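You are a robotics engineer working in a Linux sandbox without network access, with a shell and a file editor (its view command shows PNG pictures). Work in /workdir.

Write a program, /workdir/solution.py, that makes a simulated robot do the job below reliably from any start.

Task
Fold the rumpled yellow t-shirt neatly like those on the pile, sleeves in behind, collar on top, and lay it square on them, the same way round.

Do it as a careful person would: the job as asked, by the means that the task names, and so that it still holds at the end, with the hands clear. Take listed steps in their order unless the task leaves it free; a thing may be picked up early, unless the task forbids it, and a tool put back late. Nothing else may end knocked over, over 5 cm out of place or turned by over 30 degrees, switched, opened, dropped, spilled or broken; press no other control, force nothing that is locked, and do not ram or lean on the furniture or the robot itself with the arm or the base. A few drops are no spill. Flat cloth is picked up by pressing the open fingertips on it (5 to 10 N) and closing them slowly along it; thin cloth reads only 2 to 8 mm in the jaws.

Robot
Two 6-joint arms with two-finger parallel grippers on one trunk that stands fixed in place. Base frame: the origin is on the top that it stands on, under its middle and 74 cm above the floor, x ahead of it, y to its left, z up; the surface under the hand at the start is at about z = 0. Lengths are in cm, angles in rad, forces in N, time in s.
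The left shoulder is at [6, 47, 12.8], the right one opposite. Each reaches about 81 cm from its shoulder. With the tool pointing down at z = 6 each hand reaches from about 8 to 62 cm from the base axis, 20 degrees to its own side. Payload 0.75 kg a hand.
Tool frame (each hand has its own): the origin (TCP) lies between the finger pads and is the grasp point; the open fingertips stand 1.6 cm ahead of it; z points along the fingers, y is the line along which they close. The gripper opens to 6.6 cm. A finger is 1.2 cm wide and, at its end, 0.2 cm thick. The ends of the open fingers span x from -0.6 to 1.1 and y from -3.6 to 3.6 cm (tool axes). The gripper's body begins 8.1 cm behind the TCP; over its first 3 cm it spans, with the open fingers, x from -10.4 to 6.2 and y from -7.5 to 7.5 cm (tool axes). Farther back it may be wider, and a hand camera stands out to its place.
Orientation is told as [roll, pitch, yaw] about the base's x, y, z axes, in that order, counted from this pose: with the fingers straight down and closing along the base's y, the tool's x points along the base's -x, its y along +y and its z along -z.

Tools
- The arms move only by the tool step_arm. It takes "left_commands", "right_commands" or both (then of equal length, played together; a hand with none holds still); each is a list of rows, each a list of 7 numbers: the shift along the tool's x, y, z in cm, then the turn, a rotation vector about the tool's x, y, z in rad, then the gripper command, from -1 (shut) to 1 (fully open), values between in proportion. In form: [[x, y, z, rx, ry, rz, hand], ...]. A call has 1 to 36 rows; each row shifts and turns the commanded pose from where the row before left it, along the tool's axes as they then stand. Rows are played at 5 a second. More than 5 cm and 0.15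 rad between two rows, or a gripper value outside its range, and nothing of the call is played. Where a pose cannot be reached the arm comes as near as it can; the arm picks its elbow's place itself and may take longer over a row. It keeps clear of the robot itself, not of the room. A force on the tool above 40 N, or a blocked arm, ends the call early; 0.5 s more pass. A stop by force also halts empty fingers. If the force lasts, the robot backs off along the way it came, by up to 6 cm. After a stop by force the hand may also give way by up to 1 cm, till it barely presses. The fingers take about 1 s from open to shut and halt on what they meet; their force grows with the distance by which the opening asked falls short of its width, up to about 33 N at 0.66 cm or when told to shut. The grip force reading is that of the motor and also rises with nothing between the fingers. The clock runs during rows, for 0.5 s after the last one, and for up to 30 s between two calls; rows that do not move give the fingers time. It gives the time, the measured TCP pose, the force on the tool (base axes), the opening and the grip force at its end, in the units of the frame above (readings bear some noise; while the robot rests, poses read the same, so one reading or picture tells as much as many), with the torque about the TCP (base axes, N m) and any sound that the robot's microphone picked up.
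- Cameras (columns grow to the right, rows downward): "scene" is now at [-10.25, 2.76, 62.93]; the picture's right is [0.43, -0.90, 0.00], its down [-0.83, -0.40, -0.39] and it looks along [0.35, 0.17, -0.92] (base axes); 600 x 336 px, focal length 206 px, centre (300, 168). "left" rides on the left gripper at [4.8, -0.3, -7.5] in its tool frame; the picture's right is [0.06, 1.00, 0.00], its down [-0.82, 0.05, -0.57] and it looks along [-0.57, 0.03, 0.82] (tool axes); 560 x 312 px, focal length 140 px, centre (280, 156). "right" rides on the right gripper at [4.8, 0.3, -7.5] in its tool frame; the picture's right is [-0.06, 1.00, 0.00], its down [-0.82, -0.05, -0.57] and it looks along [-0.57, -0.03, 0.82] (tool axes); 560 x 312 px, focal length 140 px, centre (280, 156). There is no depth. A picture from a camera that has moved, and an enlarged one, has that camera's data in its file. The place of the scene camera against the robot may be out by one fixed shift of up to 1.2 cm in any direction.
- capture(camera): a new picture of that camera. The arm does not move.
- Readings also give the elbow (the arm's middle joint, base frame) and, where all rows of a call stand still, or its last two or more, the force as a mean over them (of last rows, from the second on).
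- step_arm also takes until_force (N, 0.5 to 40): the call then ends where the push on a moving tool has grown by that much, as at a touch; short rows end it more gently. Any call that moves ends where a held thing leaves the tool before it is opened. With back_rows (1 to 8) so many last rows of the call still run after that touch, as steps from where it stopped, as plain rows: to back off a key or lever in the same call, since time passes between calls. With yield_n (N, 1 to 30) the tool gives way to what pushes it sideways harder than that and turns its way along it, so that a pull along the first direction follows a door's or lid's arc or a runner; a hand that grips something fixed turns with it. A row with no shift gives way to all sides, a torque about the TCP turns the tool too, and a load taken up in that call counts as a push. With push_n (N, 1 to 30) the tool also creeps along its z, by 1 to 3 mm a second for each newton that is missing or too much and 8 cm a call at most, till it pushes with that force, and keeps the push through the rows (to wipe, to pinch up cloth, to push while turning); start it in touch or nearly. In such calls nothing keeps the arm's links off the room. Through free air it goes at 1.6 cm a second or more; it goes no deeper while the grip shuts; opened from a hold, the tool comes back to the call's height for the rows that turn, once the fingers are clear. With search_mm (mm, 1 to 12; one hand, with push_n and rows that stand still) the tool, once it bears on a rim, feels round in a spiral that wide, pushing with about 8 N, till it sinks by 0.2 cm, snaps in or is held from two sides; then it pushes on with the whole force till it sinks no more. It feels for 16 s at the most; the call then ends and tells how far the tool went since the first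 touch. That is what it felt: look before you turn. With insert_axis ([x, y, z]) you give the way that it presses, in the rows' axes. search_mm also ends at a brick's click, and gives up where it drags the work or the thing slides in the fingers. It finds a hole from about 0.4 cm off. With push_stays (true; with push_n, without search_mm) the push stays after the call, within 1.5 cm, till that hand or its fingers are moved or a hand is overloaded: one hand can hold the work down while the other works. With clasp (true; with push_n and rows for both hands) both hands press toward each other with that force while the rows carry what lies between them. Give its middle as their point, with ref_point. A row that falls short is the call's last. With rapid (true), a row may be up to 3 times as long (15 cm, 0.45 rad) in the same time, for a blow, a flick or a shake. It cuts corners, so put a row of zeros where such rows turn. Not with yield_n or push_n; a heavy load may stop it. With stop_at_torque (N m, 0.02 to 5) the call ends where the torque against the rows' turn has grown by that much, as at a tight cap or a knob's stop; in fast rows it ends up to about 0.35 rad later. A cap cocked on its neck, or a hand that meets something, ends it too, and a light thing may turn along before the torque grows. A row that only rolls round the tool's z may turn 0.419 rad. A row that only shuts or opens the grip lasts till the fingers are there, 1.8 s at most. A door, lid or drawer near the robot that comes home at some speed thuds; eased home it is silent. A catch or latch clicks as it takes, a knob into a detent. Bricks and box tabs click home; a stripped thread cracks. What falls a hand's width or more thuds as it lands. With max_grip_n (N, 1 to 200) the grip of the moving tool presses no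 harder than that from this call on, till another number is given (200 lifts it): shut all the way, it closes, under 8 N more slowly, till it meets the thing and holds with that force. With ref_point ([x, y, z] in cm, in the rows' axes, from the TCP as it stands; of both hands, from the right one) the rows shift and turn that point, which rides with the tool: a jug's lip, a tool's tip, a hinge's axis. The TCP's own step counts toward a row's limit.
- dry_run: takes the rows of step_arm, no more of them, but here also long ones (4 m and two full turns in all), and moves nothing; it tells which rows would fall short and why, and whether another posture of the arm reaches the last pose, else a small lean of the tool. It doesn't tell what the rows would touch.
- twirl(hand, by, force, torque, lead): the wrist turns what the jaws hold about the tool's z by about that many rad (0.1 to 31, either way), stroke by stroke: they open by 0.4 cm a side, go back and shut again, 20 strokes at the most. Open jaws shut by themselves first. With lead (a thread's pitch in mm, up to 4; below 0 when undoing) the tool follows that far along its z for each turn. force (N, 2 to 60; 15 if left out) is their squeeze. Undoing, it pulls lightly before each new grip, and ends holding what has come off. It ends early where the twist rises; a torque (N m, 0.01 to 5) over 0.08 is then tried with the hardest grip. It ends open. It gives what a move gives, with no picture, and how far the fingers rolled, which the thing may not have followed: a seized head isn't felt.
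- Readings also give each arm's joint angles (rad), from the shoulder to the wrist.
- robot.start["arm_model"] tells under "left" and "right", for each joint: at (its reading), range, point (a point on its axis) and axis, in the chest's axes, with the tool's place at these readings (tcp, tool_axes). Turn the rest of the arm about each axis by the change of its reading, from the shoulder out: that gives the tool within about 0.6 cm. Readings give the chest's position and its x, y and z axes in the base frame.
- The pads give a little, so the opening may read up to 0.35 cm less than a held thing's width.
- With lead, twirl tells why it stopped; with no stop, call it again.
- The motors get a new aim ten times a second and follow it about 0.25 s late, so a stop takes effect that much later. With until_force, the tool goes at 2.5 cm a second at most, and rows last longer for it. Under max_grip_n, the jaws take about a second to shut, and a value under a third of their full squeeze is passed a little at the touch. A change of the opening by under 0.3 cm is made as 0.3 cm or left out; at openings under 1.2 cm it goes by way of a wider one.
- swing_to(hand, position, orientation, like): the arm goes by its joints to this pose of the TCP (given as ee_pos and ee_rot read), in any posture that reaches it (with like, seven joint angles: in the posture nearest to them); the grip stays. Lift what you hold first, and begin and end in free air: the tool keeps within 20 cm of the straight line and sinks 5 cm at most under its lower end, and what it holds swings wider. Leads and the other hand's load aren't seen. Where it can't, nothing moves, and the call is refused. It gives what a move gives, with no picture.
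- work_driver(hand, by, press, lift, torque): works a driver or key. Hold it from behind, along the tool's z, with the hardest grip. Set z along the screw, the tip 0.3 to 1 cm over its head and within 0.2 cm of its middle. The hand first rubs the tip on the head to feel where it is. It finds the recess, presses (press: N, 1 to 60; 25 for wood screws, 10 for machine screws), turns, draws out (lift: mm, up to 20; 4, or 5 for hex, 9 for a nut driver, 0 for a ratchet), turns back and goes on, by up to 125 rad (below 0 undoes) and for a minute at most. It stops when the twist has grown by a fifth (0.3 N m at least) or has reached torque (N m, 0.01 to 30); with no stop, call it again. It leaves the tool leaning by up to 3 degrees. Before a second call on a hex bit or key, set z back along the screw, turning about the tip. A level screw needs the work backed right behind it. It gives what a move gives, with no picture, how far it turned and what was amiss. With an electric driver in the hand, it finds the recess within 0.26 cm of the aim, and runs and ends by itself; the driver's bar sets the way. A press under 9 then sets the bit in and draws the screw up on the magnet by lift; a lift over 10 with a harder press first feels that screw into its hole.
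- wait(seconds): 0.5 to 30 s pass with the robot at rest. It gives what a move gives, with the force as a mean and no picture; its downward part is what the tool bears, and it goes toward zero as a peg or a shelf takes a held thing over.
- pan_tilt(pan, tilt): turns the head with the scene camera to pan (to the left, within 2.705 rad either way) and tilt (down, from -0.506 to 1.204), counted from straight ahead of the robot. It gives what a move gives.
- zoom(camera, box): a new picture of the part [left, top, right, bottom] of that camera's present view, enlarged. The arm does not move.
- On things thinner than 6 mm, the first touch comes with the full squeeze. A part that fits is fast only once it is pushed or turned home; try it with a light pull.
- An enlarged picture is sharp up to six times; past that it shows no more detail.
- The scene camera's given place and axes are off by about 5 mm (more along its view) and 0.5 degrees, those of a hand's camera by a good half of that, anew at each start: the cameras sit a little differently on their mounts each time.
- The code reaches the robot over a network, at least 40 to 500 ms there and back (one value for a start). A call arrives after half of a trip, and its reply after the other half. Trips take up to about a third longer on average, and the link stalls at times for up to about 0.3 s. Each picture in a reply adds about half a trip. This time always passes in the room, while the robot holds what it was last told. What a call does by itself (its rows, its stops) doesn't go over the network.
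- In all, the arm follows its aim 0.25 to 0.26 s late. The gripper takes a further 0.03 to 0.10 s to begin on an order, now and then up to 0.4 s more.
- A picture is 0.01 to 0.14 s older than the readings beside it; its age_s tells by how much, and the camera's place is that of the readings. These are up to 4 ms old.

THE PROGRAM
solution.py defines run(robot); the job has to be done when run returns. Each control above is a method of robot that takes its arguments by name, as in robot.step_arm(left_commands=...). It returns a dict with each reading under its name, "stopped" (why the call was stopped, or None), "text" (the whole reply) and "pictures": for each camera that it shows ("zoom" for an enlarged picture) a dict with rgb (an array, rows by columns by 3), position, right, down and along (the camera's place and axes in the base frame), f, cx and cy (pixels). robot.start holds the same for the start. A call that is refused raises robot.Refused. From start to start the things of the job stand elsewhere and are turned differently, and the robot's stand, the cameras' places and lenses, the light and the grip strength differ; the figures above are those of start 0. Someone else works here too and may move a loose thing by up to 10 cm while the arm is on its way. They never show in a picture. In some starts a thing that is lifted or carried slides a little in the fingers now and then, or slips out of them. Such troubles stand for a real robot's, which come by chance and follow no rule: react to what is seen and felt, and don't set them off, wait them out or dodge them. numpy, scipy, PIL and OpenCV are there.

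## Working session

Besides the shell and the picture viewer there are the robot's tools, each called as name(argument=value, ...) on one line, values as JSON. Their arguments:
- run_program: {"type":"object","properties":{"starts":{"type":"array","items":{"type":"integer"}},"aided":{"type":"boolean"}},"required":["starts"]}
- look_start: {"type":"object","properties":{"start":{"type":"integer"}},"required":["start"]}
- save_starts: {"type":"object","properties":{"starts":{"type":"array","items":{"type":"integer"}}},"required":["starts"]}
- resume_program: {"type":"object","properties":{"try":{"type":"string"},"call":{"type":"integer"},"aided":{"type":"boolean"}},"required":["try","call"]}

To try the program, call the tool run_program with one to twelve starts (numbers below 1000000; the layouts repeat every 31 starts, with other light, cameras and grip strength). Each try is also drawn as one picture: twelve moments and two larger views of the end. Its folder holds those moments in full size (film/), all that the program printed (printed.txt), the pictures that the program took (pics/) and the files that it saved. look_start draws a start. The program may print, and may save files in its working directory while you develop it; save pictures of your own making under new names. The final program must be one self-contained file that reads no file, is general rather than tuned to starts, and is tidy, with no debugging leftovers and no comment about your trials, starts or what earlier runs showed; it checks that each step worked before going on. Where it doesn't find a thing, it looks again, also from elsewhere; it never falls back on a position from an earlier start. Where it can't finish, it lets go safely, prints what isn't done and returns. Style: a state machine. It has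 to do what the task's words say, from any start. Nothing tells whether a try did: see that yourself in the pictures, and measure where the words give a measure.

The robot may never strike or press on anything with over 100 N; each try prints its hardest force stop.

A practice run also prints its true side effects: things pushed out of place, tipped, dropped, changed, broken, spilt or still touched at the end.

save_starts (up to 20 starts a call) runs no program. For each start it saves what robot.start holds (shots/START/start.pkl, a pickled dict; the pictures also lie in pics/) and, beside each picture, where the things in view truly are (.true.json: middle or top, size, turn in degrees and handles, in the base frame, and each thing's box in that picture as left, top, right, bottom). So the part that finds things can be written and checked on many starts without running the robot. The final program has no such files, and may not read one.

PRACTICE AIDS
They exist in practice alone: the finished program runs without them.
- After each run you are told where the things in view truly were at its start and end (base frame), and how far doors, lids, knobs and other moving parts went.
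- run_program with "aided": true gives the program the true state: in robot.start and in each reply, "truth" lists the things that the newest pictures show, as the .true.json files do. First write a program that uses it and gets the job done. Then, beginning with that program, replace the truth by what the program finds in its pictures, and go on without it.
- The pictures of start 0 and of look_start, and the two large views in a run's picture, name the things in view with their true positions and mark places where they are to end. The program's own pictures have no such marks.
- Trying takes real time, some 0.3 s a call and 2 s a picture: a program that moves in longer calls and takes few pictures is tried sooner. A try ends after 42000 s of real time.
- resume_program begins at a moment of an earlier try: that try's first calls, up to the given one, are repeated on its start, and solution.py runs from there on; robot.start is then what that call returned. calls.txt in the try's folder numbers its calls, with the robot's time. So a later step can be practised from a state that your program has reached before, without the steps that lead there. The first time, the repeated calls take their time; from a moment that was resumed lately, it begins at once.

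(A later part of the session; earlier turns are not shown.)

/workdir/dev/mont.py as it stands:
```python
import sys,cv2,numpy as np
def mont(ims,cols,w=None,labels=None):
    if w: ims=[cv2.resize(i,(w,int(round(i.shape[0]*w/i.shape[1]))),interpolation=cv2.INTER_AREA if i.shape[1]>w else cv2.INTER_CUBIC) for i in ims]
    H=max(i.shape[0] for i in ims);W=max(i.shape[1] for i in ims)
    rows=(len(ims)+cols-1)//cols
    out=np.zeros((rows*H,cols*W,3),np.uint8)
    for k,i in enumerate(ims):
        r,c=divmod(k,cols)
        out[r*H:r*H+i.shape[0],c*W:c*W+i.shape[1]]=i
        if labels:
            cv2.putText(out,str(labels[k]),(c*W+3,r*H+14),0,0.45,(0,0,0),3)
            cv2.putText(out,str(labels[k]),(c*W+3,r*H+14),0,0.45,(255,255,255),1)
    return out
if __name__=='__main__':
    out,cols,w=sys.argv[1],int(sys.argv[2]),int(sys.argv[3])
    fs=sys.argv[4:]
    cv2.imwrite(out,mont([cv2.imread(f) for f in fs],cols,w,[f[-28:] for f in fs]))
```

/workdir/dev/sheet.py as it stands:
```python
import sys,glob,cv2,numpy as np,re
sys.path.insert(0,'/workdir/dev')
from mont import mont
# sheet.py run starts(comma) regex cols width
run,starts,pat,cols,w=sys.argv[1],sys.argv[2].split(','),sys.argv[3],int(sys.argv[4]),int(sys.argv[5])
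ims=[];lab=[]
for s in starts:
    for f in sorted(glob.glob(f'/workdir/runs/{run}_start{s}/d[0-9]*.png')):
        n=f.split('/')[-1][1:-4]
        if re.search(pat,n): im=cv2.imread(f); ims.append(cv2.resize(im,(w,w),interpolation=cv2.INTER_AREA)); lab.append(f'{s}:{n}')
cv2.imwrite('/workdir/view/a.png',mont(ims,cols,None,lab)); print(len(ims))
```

```bash
cd /workdir && cat src/g_hands.py src/b_motion.py && sed -n 1,70p src/h_survey.py
```

```text
# ---------------------------------------------------------------- handling cloth

class Hands:
    """Pinches cloth, carries it and lets go of it."""

    TRAVEL_HEIGHT, HOVER_HEIGHT = 13.0, 2.6
    PINCH_FORCE, SPREAD_FORCE, DRIFT = 8.0, 4.0, 0.4
    LEAST_WIDTH = {1: 0.05, 2: 0.19, 4: 0.45, 8: 1.0}
    REST = {side: outward(side, (33, 47 * SIGN[side], 24), 0.0) for side in SIDES}

    def __init__(self, arms):
        self.arms = arms

    def _route(self, side, point, axes):
        """A way to a pose above the things on the table, turning the wrist the way that is free."""
        start, start_axes = self.arms.aim[side]
        start = at_height(start, max(start[2], self.TRAVEL_HEIGHT))
        end = at_height(point, max(point[2] + 2, self.TRAVEL_HEIGHT) if point[2] < self.TRAVEL_HEIGHT else point[2])
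        middle = (start + end) / 2
        middle[0] = max(middle[0], min(20.0, 34.0 - abs(middle[1])))
        middle += detour(side, middle)
        twists = [wrapped(yaw_of(each) - bearing(side, place)) for place, each in ((start, start_axes), (end, axes))]
        lean = (lean_of(start_axes) + lean_of(axes)) / 2
        halfway = turn(lean) @ tool_axes(bearing(side, middle) + sum(twists) / 2, 0.0)
        return [(start, start_axes), (middle, halfway), (end, axes), (point, axes)]

    def go(self, poses, openings=None):
        self.arms.move({side: self._route(side, *pose) for side, pose in poses.items()}, openings=openings)

    def park(self):
        """Takes the hands out of the camera's view, keeping most of their twist."""
        poses = {}
        for side in SIDES:
            (point, axes), rest = self.arms.aim[side], self.REST[side][0]
            if np.linalg.norm(point - rest) > 1:
                twist = np.clip(wrapped(yaw_of(axes) - bearing(side, point)), -1.6, 1.6)
                poses[side] = rest, tool_axes(bearing(side, rest) + twist, 0.0)
        if poses:
            self.go(poses)

    def pinch(self, poses, opening, layers=1):
        """Pinches the cloth at these poses; a hand that gets too few layers tries again, wider and harder."""
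        arms = self.arms
        self.go({side: (point + self.HOVER_HEIGHT * UP, axes) for side, (point, axes) in poses.items()},
                dict.fromkeys(poses, opening))
        for attempt in range(3):
            if attempt:
                self.spread_and_let_go(poses, opening)
                opening = min(opening + 0.8, FULL_OPENING)
                arms.move({side: [(arms.aim[side][0] + 1.5 * UP, None)] for side in poses})
                arms.move({side: [(point + self.HOVER_HEIGHT * UP, axes)] for side, (point, axes) in poses.items()},
                          2.0, dict.fromkeys(poses, opening))
            self._touch({side: point for side, (point, _) in poses.items()})
            self._press(poses, self.PINCH_FORCE + 2 * attempt + 0.4 * layers)
            arms.work_fingers(dict.fromkeys(poses, 0.0), 3 + round(opening / 2))
            arms.flush()
            poses = {side: pose for side, pose in poses.items()
                     if not arms.holds_cloth(side) or arms.width(side) < self.LEAST_WIDTH[layers]}
            if not poses:
                return
        raise Setback("the fingers did not catch the cloth")

    def _touch(self, points):
        """Lowers the hovering fingertips onto the cloth, allowing for their lag and their drift from the shoulder."""
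        arms = self.arms
        points = {side: point - at_height(self.DRIFT * direction(bearing(side, point)), 0.0) for side, point in points.items()}
        if max(np.linalg.norm(arms.lag(side)[:2]) for side in points) > 1.0:
            arms.move({side: [(at_height(point - arms.lag(side), arms.aim[side][0][2] - 0.7), None)]
                       for side, point in points.items()})
        arms.move({side: [(point - arms.lag(side) + rise * UP, None) for rise in (0.9, -0.1 - 5 * give(side, point))]
                   for side, point in points.items()}, 1.5)

    def _press(self, sides, force):
        """Feels its way down till the fingertips bear on something, and queues the rest of the push."""
        arms = self.arms
        for attempt in range(4):
            arms.queue({side: [(arms.aim[side][0] - UP * np.clip(
                (force - arms.push(side)) * give(side, arms.aim[side][0]), -0.3, 1.0), None)] for side in sides})
            if attempt == 3 or all(arms.push(side) > 0.35 * force for side in sides):
                return arms.pause(sides, 1)
            arms.flush()

    def carry(self, leg, speed, rest=0):
        """Takes the held cloth along a leg of a plan, lets it come to rest and makes sure that it is still held."""
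        self.arms.queue(leg, speed)
        self.arms.pause(leg, rest)
        self.arms.flush()
        if not all(self.arms.holds_cloth(side) for side in leg):
            raise Setback("the cloth slipped out of the fingers")

    def lay(self, leg, speed, exact=1):
        """Carries along a leg, making up for the joints' lag on its last few points."""
        self.carry({side: poses[:-exact] for side, poses in leg.items()}, speed)
        lags = {side: np.clip(self.arms.lag(side), -2, 2) for side in leg}
        self.carry({side: [(point - lags[side], axes) for point, axes in poses[-exact:]] for side, poses in leg.items()},
                   min(speed, 2.0))

    def let_go(self, sides, opening=3.5, sweep=(0.0, 0.0)):
        """Opens and lifts the fingers, which first sweep the pinched ridge flat if asked."""
        self.arms.work_fingers(dict.fromkeys(sides, opening), 2)
        self.arms.pause(sides, 2)
        self._lift_off(sides, sweep)

    def _lift_off(self, sides, sweep=(0.0, 0.0)):
        arms = self.arms
        swept = {side: arms.aim[side][0] + at_height(sweep, 0.0) for side in sides}
        arms.queue({side: [(point, None), (point + 3 * UP - 2 * arms.aim[side][1][:, 2], None)]
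                    for side, point in swept.items()}, 2.0)
        arms.flush()

    def withdraw(self, side):
        """Opens a hand wherever it has got to and takes it to its rest by the joints."""
        arms = self.arms
        arms.work_fingers({side: 3.5}, 2)
        arms.pause([side], 2)
        with contextlib.suppress(Setback):
            arms.move({side: [(at_height(arms.aim[side][0], max(arms.aim[side][0][2], self.TRAVEL_HEIGHT)), None)]})
        arms.resync()
        arms.swing(side, *self.REST[side])

    def set_down(self, height):
        """Queues the lowering of both hands till their fingertips bear lightly on something at this height."""
        arms = self.arms
        arms.queue({side: [(arms.aim[side][0] - (arms.place(side)[2] - height + self.SPREAD_FORCE * give(
            side, arms.aim[side][0])) * UP, None)] for side in SIDES}, 1.0)

    def spread_and_let_go(self, sides, opening, shift=(0.0, 0.0)):
        """Opens fingers whose tips bear on the cloth, which draws the pinched ridge out again, and lifts them."""
        self.arms.work_fingers(dict.fromkeys(sides, opening), 3 + round(opening / 2), at_height(shift, 0.0))
        self.arms.pause(sides, 1)
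        self._lift_off(sides)


# ---------------------------------------------------------------- motion

class Arms:
    """Moves both hands through poses, each the fingertips' place and the tool's axes in the base frame.

    Rows are queued, and flush() plays them in short calls.
    """

    ROW_SHIFT, ROW_TURN = 4.5, 0.14
    ROWS_PER_CALL, ROWS_WITH_CLOTH = 16, 9
    LARGEST_LAG, FRICTION = 5.5, 3.0

    def __init__(self, robot):
        self.robot = robot
        self.reading = robot.start
        self.rows = []
        self.aim = {side: self.pose(side) for side in SIDES}
        self.opening = {side: self.width(side) for side in SIDES}

    def pose(self, side):
        axes = Rotation.from_euler("xyz", self.reading[side + "_ee_rot"]).as_matrix() @ TOOL_DOWN
        return np.array(self.reading[side + "_ee_pos"], float) + axes @ FINGERTIP, axes

    def place(self, side):
        return self.pose(side)[0]

    def lag(self, side):
        """How far the soft joints have left a hand from its aim."""
        return self.place(side) - self.aim[side][0]

    def width(self, side):
        return float(self.reading[side + "_grip_width"])

    def push(self, side):
        """How hard a hand that has just come down presses on what is under it."""
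        return self.reading[side + "_ft_force"][2] - self.FRICTION

    def holds_cloth(self, side):
        return self.opening[side] == 0 and 0.04 < self.width(side) < 2.5

    def resync(self):
        """Starts afresh from where the hands are measured to be."""
        self.rows = []
        self.reading = self.robot.wait(seconds=0.5)
        self.aim = {side: self.pose(side) for side in SIDES}
        self.opening = {side: 0.0 if self.width(side) < 1.2 else self.width(side) for side in SIDES}

    def step(self, poses=None, openings=None):
        """Queues one row."""
        row = {}
        for side in SIDES:
            (point, axes), opening = self.aim[side], self.opening[side]
            self.aim[side] = next_point, next_axes = (poses or {}).get(side, (point, axes))
            self.opening[side] = (openings or {}).get(side, opening)
            shift = next_point - point - (next_axes - axes) @ FINGERTIP
            grip = min(2 * self.opening[side] / FULL_OPENING - 1, 1)
            command = [float(value) for value in (*(axes.T @ shift), *turn_between(axes, next_axes), grip)]
            row[side] = command, next_point, side in (poses or {}) or side in (openings or {})
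        self.rows.append(row)

    def pause(self, sides, rows):
        for _ in range(rows):
            self.step({side: self.aim[side] for side in sides})

    def work_fingers(self, openings, rows, shift=np.zeros(3)):
        """Queues an even change of the openings; a slight roll keeps the rows from waiting for the fingers."""
        starts = {side: (*self.aim[side], self.opening[side]) for side in openings}
        for row in range(1, rows + 1):
            roll, share = turn((0, 0, 0.004 * (row % 2))), row / rows
            self.step({side: (point + share * shift, axes @ roll) for side, (point, axes, _) in starts.items()},
                      {side: (1 - share) * opening + share * openings[side] for side, (_, _, opening) in starts.items()})

    def flush(self):
        while self.rows:
            most = self.ROWS_WITH_CLOTH if any(0.04 < self.width(side) < 2.5 for side in SIDES) else self.ROWS_PER_CALL
            size = math.ceil(len(self.rows) / math.ceil(len(self.rows) / most))
            part, self.rows = self.rows[:size], self.rows[size:]
            sides = [side for side in SIDES if any(row[side][2] for row in part)]
            self.reading = self.robot.step_arm(**{side + "_commands": [row[side][0] for row in part] for side in sides})
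            if self.reading["stopped"]:
                raise Setback("a move was stopped: " + str(self.reading["stopped"]))
            if "out of reach" in self.reading["text"] or any(
                    np.linalg.norm(self.place(side) - part[-1][side][1]) > self.LARGEST_LAG for side in sides):
                raise Setback("a hand fell short of its pose")

    def queue(self, ways, speed=ROW_SHIFT, openings=None):
        """Queues the hands' lists of (point, axes or None) to be gone through together, at speed cm a row."""
        here = {side: self.aim[side] for side in ways}
        fine = []
        for index in range(max(map(len, ways.values()))):
            goal = {}
            for side, way in ways.items():
                point, axes = way[min(index, len(way) - 1)]
                goal[side] = np.asarray(point, float), here[side][1] if axes is None else axes
            count = 1 + int(8 * self._rows_needed(here, goal, speed))
            fine += [{side: within_reach(side, *pose) for side, pose in poses.items()}
                     for poses in self._between(here, goal, count)]
            here = goal
        for poses, following in zip(fine, fine[1:] + [None]):
            if following is None or self._rows_needed(self.aim, following, speed) > 1:
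                count = 1 + int(self._rows_needed(self.aim, poses, self.ROW_SHIFT))
                for row in self._between(self.aim, poses, count):
                    self.step(row, openings)

    def move(self, ways, speed=ROW_SHIFT, openings=None):
        self.queue(ways, speed, openings)
        self.flush()

    @staticmethod
    def _between(starts, ends, count):
        lines = {side: (*starts[side], point - starts[side][0], turn_between(starts[side][1], axes))
                 for side, (point, axes) in ends.items()}
        return [{side: (point + share * shift, axes @ turn(share * twist))
                 for side, (point, axes, shift, twist) in lines.items()} for share in np.arange(1, count + 1) / count]

    def _rows_needed(self, starts, ends, speed):
        return max(max(np.linalg.norm(point - starts[side][0]) / speed,
                       np.linalg.norm(turn_between(starts[side][1], axes)) / self.ROW_TURN)
                   for side, (point, axes) in ends.items())

    def swing(self, side, point, axes):
        """Goes to a pose by the joints, which frees a stuck arm and makes its aim exact again."""
        angles = Rotation.from_matrix(axes @ TOOL_DOWN).as_euler("xyz")
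        self.reading = self.robot.swing_to(hand=side, position=(point - axes @ FINGERTIP).tolist(),
                                           orientation=angles.tolist(), like=[0.0, -0.3, 0.0, 1.7, 0.0, 1.7, 0.0])
        self.aim[side] = (point, axes) if np.linalg.norm(self.place(side) - point) < 3 else self.pose(side)


# ---------------------------------------------------------------- where to work

def reach_cost(side, points, height=0.0):
    """How awkward it is for a hand to work above these points of the table."""
    distance = np.linalg.norm(points - SHOULDER[side][:2], axis=-1)
    stretch = np.hypot(distance, max(height - 13, 0)) - 0.5 * min(height, 14)
    return (0.01 * excess(stretch - 56) + 0.5 * excess(stretch - 69) + 0.2 * excess(22 - distance)
            + 0.5 * excess(12 - post_gap(side, points, height)))


def pair_cost(points, height=0.0):
    """How awkward it is for both hands to work above their points at once."""
    cost = 30 * excess(-0.1 - unit(points["left"] - points["right"])[..., 1])
    for side in SIDES:
        arm, other = (points[each] - SHOULDER[side][:2] for each in (side, OTHER[side]))
        share = np.clip((other * arm).sum(-1) / ((arm * arm).sum(-1) + 1e-6), 0, 1)
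        cost += reach_cost(side, points[side], height)
        cost += 0.1 * excess(13 - np.linalg.norm(other - share[..., None] * arm, axis=-1))
    return cost


def snug_cost(points):
    """How awkward it is for hands that work close together to lean away from each other."""
    return sum(20 * excess(0.2 - (unit(points[side] - points[OTHER[side]])
                                  * unit(SHOULDER[side][:2] - points[side])).sum(-1)) for side in SIDES)


def cost_of(option):
    return option[0]


def both_ways(first, second):
    """The two ways to share two things out between the hands."""
    return [{"left": first, "right": second}, {"left": second, "right": first}]


class Floor:
    """How ill each point of the table suits cloth that only lies there, and cloth that has to be seen and pinched."""

    def __init__(self, eyes):
        points, edge = TABLE_GRID.points(), eyes.table.top.field
        things = np.minimum(eyes.table.things.field, eyes.pile.distance(points))
        hidden = eyes.behind_pile(eyes.PILE_MARGIN).field
        self.blocked = excess(1.5 - things) + 0.03 * excess(5 - things)
        self.loose = 0.15 * np.minimum(self.blocked, 16) + 0.08 * np.clip(edge + 2, 0, 12) + 0.1 * np.clip(2 - hidden, 0, 4)
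        self.firm = excess(2.5 - np.minimum(things, hidden)) + excess(edge + 2.5) + 0.05 * excess(edge + 6)
        self.middles = points[(self.firm < 0.5) & (np.abs(points[..., 1]) < 44) & (points[..., 0] > 0) & (points % 2 == 0).all(-1)]
        room = np.minimum(things, -edge) - 0.3 * np.linalg.norm(points - (25, 0), axis=-1)
        self.middle = points.reshape(-1, 2)[room.argmax()]


def sampled(field, points):
    cells = np.clip(np.round(TABLE_GRID.cells(points)).astype(int), 0, np.array(TABLE_GRID.shape) - 1)
    return field[cells[..., 0], cells[..., 1]]


class Places:
    """The frames in which the shirt lies fairly free on the table, with the cost of each.

    The shirt is given by the points of its body and by those of its sleeves, which may ride up on things.
    """

    def __init__(self, floor, body, sleeves):
        self.floor, footprint = floor, np.vstack([body, sleeves])
        origins, angles, costs = [], [], []
        for angle in np.radians(np.arange(-180, 180, 7.5)):
            turned = Frame((0, 0), angle).world(footprint)
            origins.append(floor.middles - turned.mean(0))
```

```bash
cd /workdir && python dev/sheet.py 015 25,9,5,30,21,19 'look_fold_in_half|look_lay_on|end' 6 330
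```

```text
18
```

View /workdir/view/a.png

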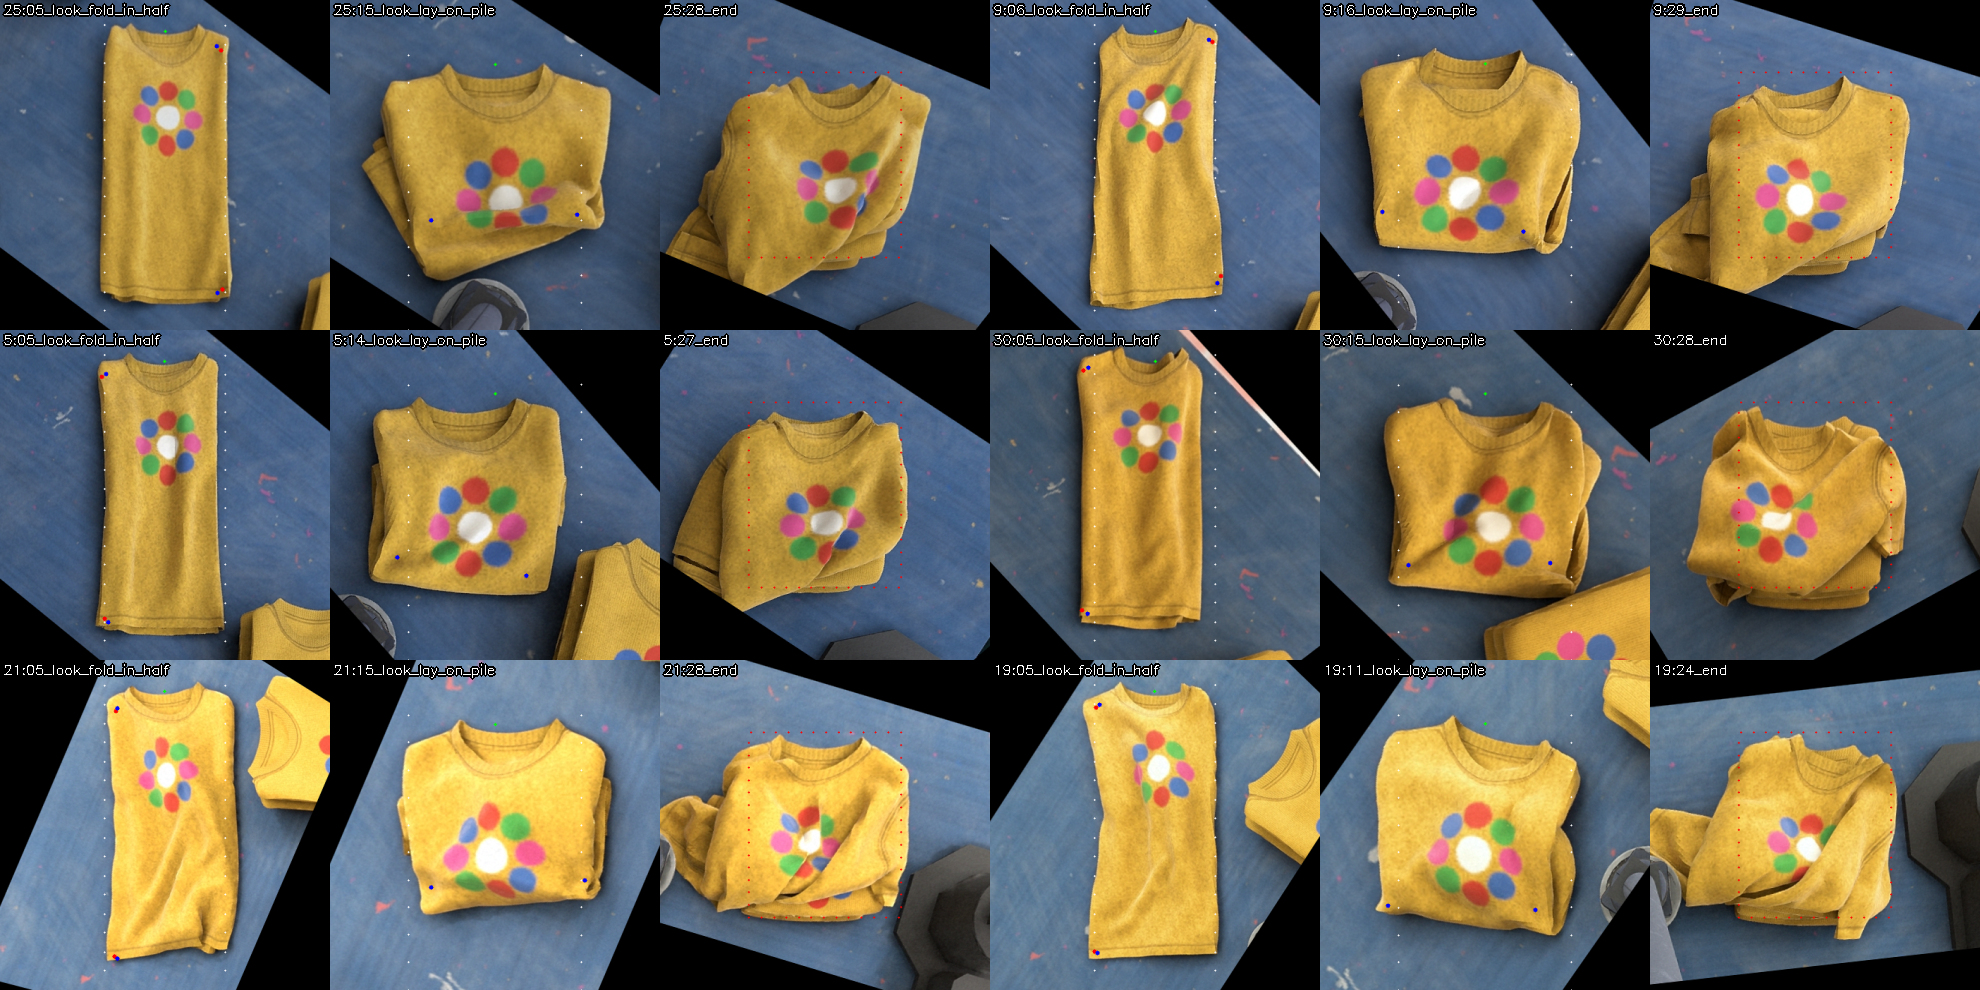

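```bash
cd /workdir && for s in 25 9 5 30 21 19; do echo "=== $s"; grep -A4 'LAY_ON_PILE' runs/015_start$s/log.txt | grep press | sed 's/>z/\n        >z/g' | grep 'W\|press' | cut -c1-120; done; cat dev/layer.py
```

```text
=== 25
     press l r=27 tilt=20 z3.9 F3
        >z0.5 F13 e[-0.  -0.4] W0.33
        >z0.5 F10 e[ 0.2 -0.4] W0.33
        >z0.4 F10 e[ 0.1 -0.5] W0.37 34s
     press r r=56 tilt=20 z3.2 F3
        >z0.2 F13 e[-0.7  0.2] W0.33
        >z0.2 F14 e[-0.1  1. ] W0.41
        >z0.2 F14 e[-0.6  0.8] W0.41 34s
=== 9
     press l r=30 tilt=25 z3.8 F3
        >z0.7 F11 e[-0.4 -0.4] W0.42
        >z0.6 F10 e[-0.4 -0.5] W0.44
        >z0.5 F12 e[ 0.2 -0.5] W0.70 31s
     press r r=60 tilt=45 z3.2 F3
        >z-0.1 F12 e[-0.4  0.2] W0.30
        >z-0.1 F11 e[-0.6  0.5] W0.36
        >z-0.2 F16 e[-0.4  0.8] W0.48 31s
=== 5
     press l r=36 tilt=30 z3.7 F3
        >z0.8 F9 e[-0.  -0.4] W0.35
        >z0.8 F11 e[ 0.1 -1. ] W0.35
        >z0.7 F11 e[ 0.  -0.8] W0.59 34s
     press r r=57 tilt=30 z2.7 F2
        >z0.5 F14 e[-0.3  0.2] W0.35
        >z0.4 F14 e[-0.4  0.3] W0.42
        >z0.4 F16 e[-0.4  0.5] W0.66 34s
=== 30
     press l r=37 tilt=25 z3.6 F3
        >z0.7 F9 e[-0.  -0.2] W0.59
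        >z0.8 F12 e[ 0.4 -1. ] W0.67
        >z0.7 F16 e[ 0.2 -1. ] W0.59 37s
     press r r=59 tilt=30 z3.3 F3
        >z0.5 F13 e[-0.1  0.3] W0.22
        >z0.5 F15 e[-0.1  0.8] W0.29
        >z0.5 F15 e[0.  0.7] W0.32 37s
=== 21
     press l r=50 tilt=25 z3.3 F4
        >z0.5 F12 e[-0.4  0.3] W0.14
        >z0.3 F17 e[0.4 0.2] W0.82
        >z0.3 F14 e[-0.2 -0. ] W0.53 38s
     press r r=49 tilt=25 z3.5 F2
        >z0.3 F10 e[-0.4  0.1] W0.00
        >z0.5 F15 e[0.2 1. ] W0.00
        >z0.5 F12 e[0.1 0.9] W0.38 38s
=== 19
     press l r=51 tilt=25 z3.1 F3
        >z0.3 F15 e[-0.3  0. ] W0.52
        >z0.3 F18 e[ 0.1 -0.4] W0.37
        >z0.4 F16 e[-0.2 -0.3] W0.40 35s
     press r r=42 tilt=5 z3.3 F2
        >z0.3 F13 e[0.  0.2] W0.24
        >z0.3 F13 e[0.2 0.3] W0.28
        >z0.4 F14 e[0.2 0.6] W0.39 35s


# ================================================================ development layer
import os, re, sys, time, traceback
np.set_printoptions(precision=1, suppress=True, linewidth=220)


class Spy:
    def __init__(S, r): S.r = r; S.start = r.start; S.Refused = r.Refused; S.n = 0; S.t = r.start.get('time', 0); S.last = None; S.times = open('times.txt', 'w')
    def __getattr__(S, k):
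        f = getattr(S.r, k)
        def g(**a):
            t = time.time(); o = f(**a); S.n += 1; dt = time.time() - t
            S.times.write('%d %s %d %.1f %.0f\n' % (S.n, k, len(a.get('left_commands') or a.get('right_commands') or ()), o.get('time', S.t) - S.t, dt)); S.times.flush()
            if dt > 330: print('   SLOW', S.n, k, '%.1f s sim %.0f s real' % (o.get('time', S.t) - S.t, dt), flush=True)
            S.t = o.get('time', S.t)
            if k in ('step_arm', 'swing_to'):
                S.last = o; extra = [l for l in o.get('text', '').split('\n') if not re.match(r'(time|left_|right_|chest|head|left joints|right joints)', l)]
                if extra: print('   TEXT', S.n, ' / '.join(extra)[:330], flush=True)
            return o
        return g


class Canvas:
    def __init__(S, view, frame, half=32, ppc=7, z=0.4):
        S.f = frame; S.half = half; S.ppc = ppc; t = (np.arange(2 * half * ppc) + .5) / ppc - half
        S.im = view.sample(view.rgb, at_height(S.f.world(np.stack(np.meshgrid(t, -t), -1)), z))[..., ::-1].copy()
    def px(S, p): l = S.f.local(p); return np.round(np.stack([l[..., 0] + S.half, S.half - l[..., 1]], -1) * S.ppc - .5).astype(np.int32)
    def dot(S, p, col, r=3):
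        for q in np.atleast_2d(S.px(np.array(p))): cv2.circle(S.im, tuple(map(int, q)), r, col, -1)


class DevHands(Hands):
    def pinch(S, poses, opening, layers=1):
        a = S.arms; j = S.job; S.L = {s: [] for s in poses}; flush = a.flush; t = j.robot.t
        if layers == 8 and j.V.get('roll'):
            R = turn(j.V['roll'] * -at_height(j.trunk.frame.u, 0.0)); poses = {s: (p, R @ A) for s, (p, A) in poses.items()}
        def logged():
            flush()
            for s, (p, _) in poses.items():
                shut = a.opening[s] == 0
                S.L[s].append('z%.1f F%.0f' % (a.place(s)[2], a.reading[s + '_ft_force'][2]) + (' e%s W%.2f' % ((a.place(s) - p)[:2], a.width(s)) if shut else ''))
            if layers >= 4 and not j.puppet and all(a.opening[s] == 0 for s in poses):
                for s in poses: S.job.save('grip_' + s, j.robot.capture(camera=s)['pictures'][s]['rgb'][:, 124:436, ::-1].copy())
        a.flush = logged
        try: super().pinch(poses, opening, layers)
        except Setback:
            if not (j.V.get('lenient') and all(a.holds_cloth(s) for s in poses)): raise
        finally:
            a.flush = flush
            for s, (p, A) in poses.items():
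                print('     press %s r=%.0f tilt=%.0f' % (s[0], np.linalg.norm((p - SHOULDER[s])[:2]), np.degrees(np.linalg.norm(lean_of(A)))), '>'.join(S.L[s]), '%.0fs' % (j.robot.t - t), flush=True)
                j.dots.append((a.place(s), (0, 0, 255)))
    def carry(S, leg, speed, rest=0):
        a = S.arms; j = S.job
        if j.V.get('verbose'):
            c = [max(float(pose_costs(s, *leg[s][k], j.eyes.pile, leg[OTHER[s]][k][0] if len(leg) == 2 else None)) for s in leg) for k in range(len(next(iter(leg.values()))))]
            if max(c) > 6: print('     costs', np.round(c))
        super().carry(leg, speed, rest)
        if j.V.get('verbose') == 1: print('     carry', j.clock(), ' | '.join('%s %s lag%s w%.2f q%s' % (s[0], a.place(s), a.lag(s), a.width(s), np.array(a.reading[s + '_joint angles'])[[0, 1, 3, 4, 5, 6]]) for s in leg))
        if j.last_move in (State.LAY_ON_PILE, State.FOLD_IN_HALF) and not j.puppet:
            q = (a.place('left') + a.place('right')) / 2; j.snap('held', at_height(q, q[2] / 2 + 2), 22, SIDES if rest else ())
    def lay(S, leg, speed, exact=1):
        super().lay(leg, speed, exact); a = S.arms; j = S.job
        print('     laid', j.clock(), ' | '.join('%s err%s w%.2f' % (s[0], a.place(s) - leg[s][-1][0], a.width(s)) for s in leg), flush=True); j.dots = j.dots[-2:] * (j.last_move is State.FOLD_SECOND_SIDE) + [(a.place(s), (255, 0, 0)) for s in leg]


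class Dev(Job):
    def __init__(S, robot, V, puppet=None):
        super().__init__(Spy(robot)); S.V = V; S.hands = DevHands(S.arms); S.hands.job = S; S.t0 = time.time(); S.k = 0; S.dots = []; S.puppet = puppet
        for k, v in V.items():
            for o in (S, S.hands):
                if hasattr(o, k): setattr(o, k, v)
            if k in globals(): globals()[k] = np.array(v) if isinstance(v, list) else v
        find = S.eyes.find_pile
        def logged(*a):
            p = S.eyes.pile; e = find(*a); d = S.eyes.pile.shift_from(p) if p else 0
            if a or d > .5 or e > .3: print('   find_pile err %.2f shift %.1f' % (e, d))
            return e
        S.eyes.find_pile = logged
        for st in State: setattr(S, st.value, S.wrap(st, getattr(S, st.value)))
    def clock(S): return '[%d] %.0fs/%.0f' % (S.robot.n, S.robot.t, time.time() - S.t0)
    def wrap(S, st, f):
        def g():
            if st is not State.ASSESS: print(S.clock(), st.name, flush=True)
            try: r = f()
            except (Setback, S.robot.Refused):
                a = S.arms; print('   SETBACK', S.clock(), ' | '.join('%s %s w%.2f q%s' % (s[0], a.place(s), a.width(s), np.array(a.reading[s + '_joint angles'])[[0, 1, 3, 4, 5, 6]]) for s in SIDES), flush=True)
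                if not S.puppet: S.snap('setback')
                raise
            if S.puppet: S.puppet.after(st, S)
            return r
        return g
    def save(S, tag, im): S.k += 1; cv2.imwrite(f'd{S.k:02d}_{tag}.png', im)
    def snap(S, tag, pt=None, m=20, hands=()):
        e = S.eyes
        if pt is None: S.save(tag, S.robot.capture(camera='scene')['pictures']['scene']['rgb'][:, 130:470, ::-1].copy())
        else: S.save(tag, e.enlarge(np.array([pt + m * UP * .7, pt - m * UP * .7]), m * .6)['rgb'][:, 132:468, ::-1].copy())
        for s in hands: S.save(tag + '_' + s, S.robot.capture(camera=s)['pictures'][s]['rgb'][:, 100:460, ::-1].copy())
    def calibrate(S):
        if S.puppet: S.eyes.turn_head(); S.hands.go(Hands.REST, dict.fromkeys(SIDES, 0.0)); S.eyes.calibrated = True; return State.ASSESS
        r = super().calibrate(); print('   cal', [round(float(x), 4) for x in S.eyes.correction]); return r
    def _cheapest(S, options):
        t = time.process_time()
        try: best = super()._cheapest(options)
        except OutOfReach:
            print('   no plan', [(round(float(o[0]), 1), round(Plan(S.eyes.pile, *o[1]).cost, 1)) for o in options]); raise
        S.plan = p = best[0]
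        print('   plan', [round(float(o[0]), 1) for o in options], round(p.cost, 1), [(x.world((0, -21)).round().tolist(), round(math.degrees(x.angle))) if isinstance(x, Frame) else x for x in best[1:]],
              {s[0]: [(round(math.degrees(yaw_of(R))), round(math.degrees(np.linalg.norm(lean_of(R))))) for _, R in [p.starts[s]] + [l[s][-1] for l in p.legs]] for s in p.starts}, '%.1fs' % (time.process_time() - t), flush=True)
        if S.puppet: S.puppet.planned(S, best)
        return best
    def _packet_level(S):
        g = S.V.get('outer'); t = S.trunk
        return super()._packet_level() if g is None else max(t.top_at(-7.3), t.top_at(7.3)) + g - S.PACKET_OPENING / 2
    def _leave_on_pile(S):
        if S.V.get('sweep'): S.hands.let_go(SIDES, S.V['sweep'][0], S.V['sweep'][1] * S.eyes.pile.frame.v)
        else: super()._leave_on_pile()
    def _judge_packet(S):
        r = super()._judge_packet()
        if S.V.get('lenient') and S.trunk is not None and S.trunk.length < 30: return State.LAY_ON_PILE
        return r
    def _draw_trail(S):
        r = super()._draw_trail()
        if S.puppet: S.puppet.trail(*r)
        return r
    def assess(S):
        S.trunk = None; folded = S.folded; first = S.survey is None; r = super().assess(); s = S.sight; t = S.trunk
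        if first: print('   pile', S.eyes.pile.frame.origin, '%.0f' % math.degrees(S.eyes.pile.frame.angle), 'strips', {f'{k[0]}{k[1][0]}': (round(c, 1), F.world((0, -21)).round().tolist(), round(math.degrees(F.angle))) for k, (c, F) in S.survey.strips.items()})
        o = '%s look area %.0f print %.0f' % (S.clock(), s.silhouette.area, len(s.print) / 36)
        if not S.folded: o += ' collar %.2f hems %s' % (likely_collars(s.silhouette)[0][0], [round(h[0], 1) for h in likely_hems(s.silhouette)[:2]])
        if t: o += ' | folded %s len %.1f top %.1f hem(r %.2f s %.2f) ' % (folded, t.length, t.top, t.hem.roughness, t.hem.slope) + ' '.join('side%d(%.1f..%.1f r %.2f b %.1f%s)' % (w, t.reach(w, -5), t.reach(w, -40), e.roughness, e.bulge, '' if e.seen else ' unseen') for w, e in t.sides.items()) + ' print %s wr %.0f' % (t.frame.local(s.print_middle), s.wrinkles(t))
        print(o, flush=True)
        if t:
            C = Canvas(s.view, t.frame.moved((0, -21)), 26, 9, .8) if t.length > 28 else Canvas(s.view, t.frame.moved((0, -11)), 18, 13, 1.3)
            for u in (-9.45, 9.45): C.dot(t.frame.world([(u, v) for v in range(-44, 3, 3)]), (255, 255, 255), 1)
            C.dot(t.frame.origin, (0, 255, 0), 2)
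        else: C = Canvas(s.view, Frame(s.silhouette.centre, 0))
        for p, c in S.dots[-4:]: C.dot(p[:2], c)
        S.dots = []; S.save('look_' + r.value, C.im); return r
    def check_pile(S):
        r = super().check_pile()
        if not S.puppet:
            e = S.eyes; e.capture(); Pf = e.pile.frame; v = e.close_up(at_height(Pf.origin, 7), 17); C = Canvas(v, Pf, 20, 11, 8); C.dot(resampled(e.pile.corners()[:4, :2], 1.5), (0, 0, 255), 1); S.save('end', C.im)
            print('   END pile', [round(float(x), 2) for x in (*Pf.origin, Pf.angle)], r)
        return r
    def done(S):
        super().done()
        if not S.puppet:
            s = 'left' if S.eyes.pile.frame.origin[1] > 0 else 'right'; q = at_height(S.eyes.pile.frame.origin, 7); S.hands.go({s: outward(s, q + at_height(10 * unit((SHOULDER[s] - q)[:2]), 9), .9)})
            S.save('side', S.robot.capture(camera=s)['pictures'][s]['rgb'][:, 124:436, ::-1].copy()); S.hands.park()


def run(robot):
    out = sys.stdout; sys.stdout = open('log.txt', 'w'); no = int((re.findall(r'start(\d+)', os.getcwd()) or [0])[-1]); V = {**BASE, **VAR.get(no % 31, {})}; print(VAR.get(no % 31))
    puppet = Puppet(robot, True, V) if V.get('air') else None; job = Dev(puppet or robot, V, puppet)
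    try: job.run()
    except Exception: traceback.print_exc(file=sys.stdout); print('CRASH', job.clock())
    print('FINISHED', job.clock(), 'setbacks', job.setbacks); sys.stdout.flush(); sys.stdout = out
```

```bash
cd /workdir && python - <<'E'
import glob,cv2,sys
sys.path.insert(0,'dev')
from mont import mont
ims=[];lab=[]
for s,ns in ((21,range(16,28)),(5,range(15,27))):
    for n in ns:
        f=glob.glob(f'runs/015_start{s}/d{n:02d}_*.png')[0]
        im=cv2.imread(f); h,w=im.shape[:2]
        ims.append(cv2.resize(im,(330,330),interpolation=cv2.INTER_AREA)); lab.append(f'{s}:'+f.split('/')[-1][1:-4])
cv2.imwrite('view/a.png',mont(ims,6,None,lab))
E
```

```text
(no output)
```

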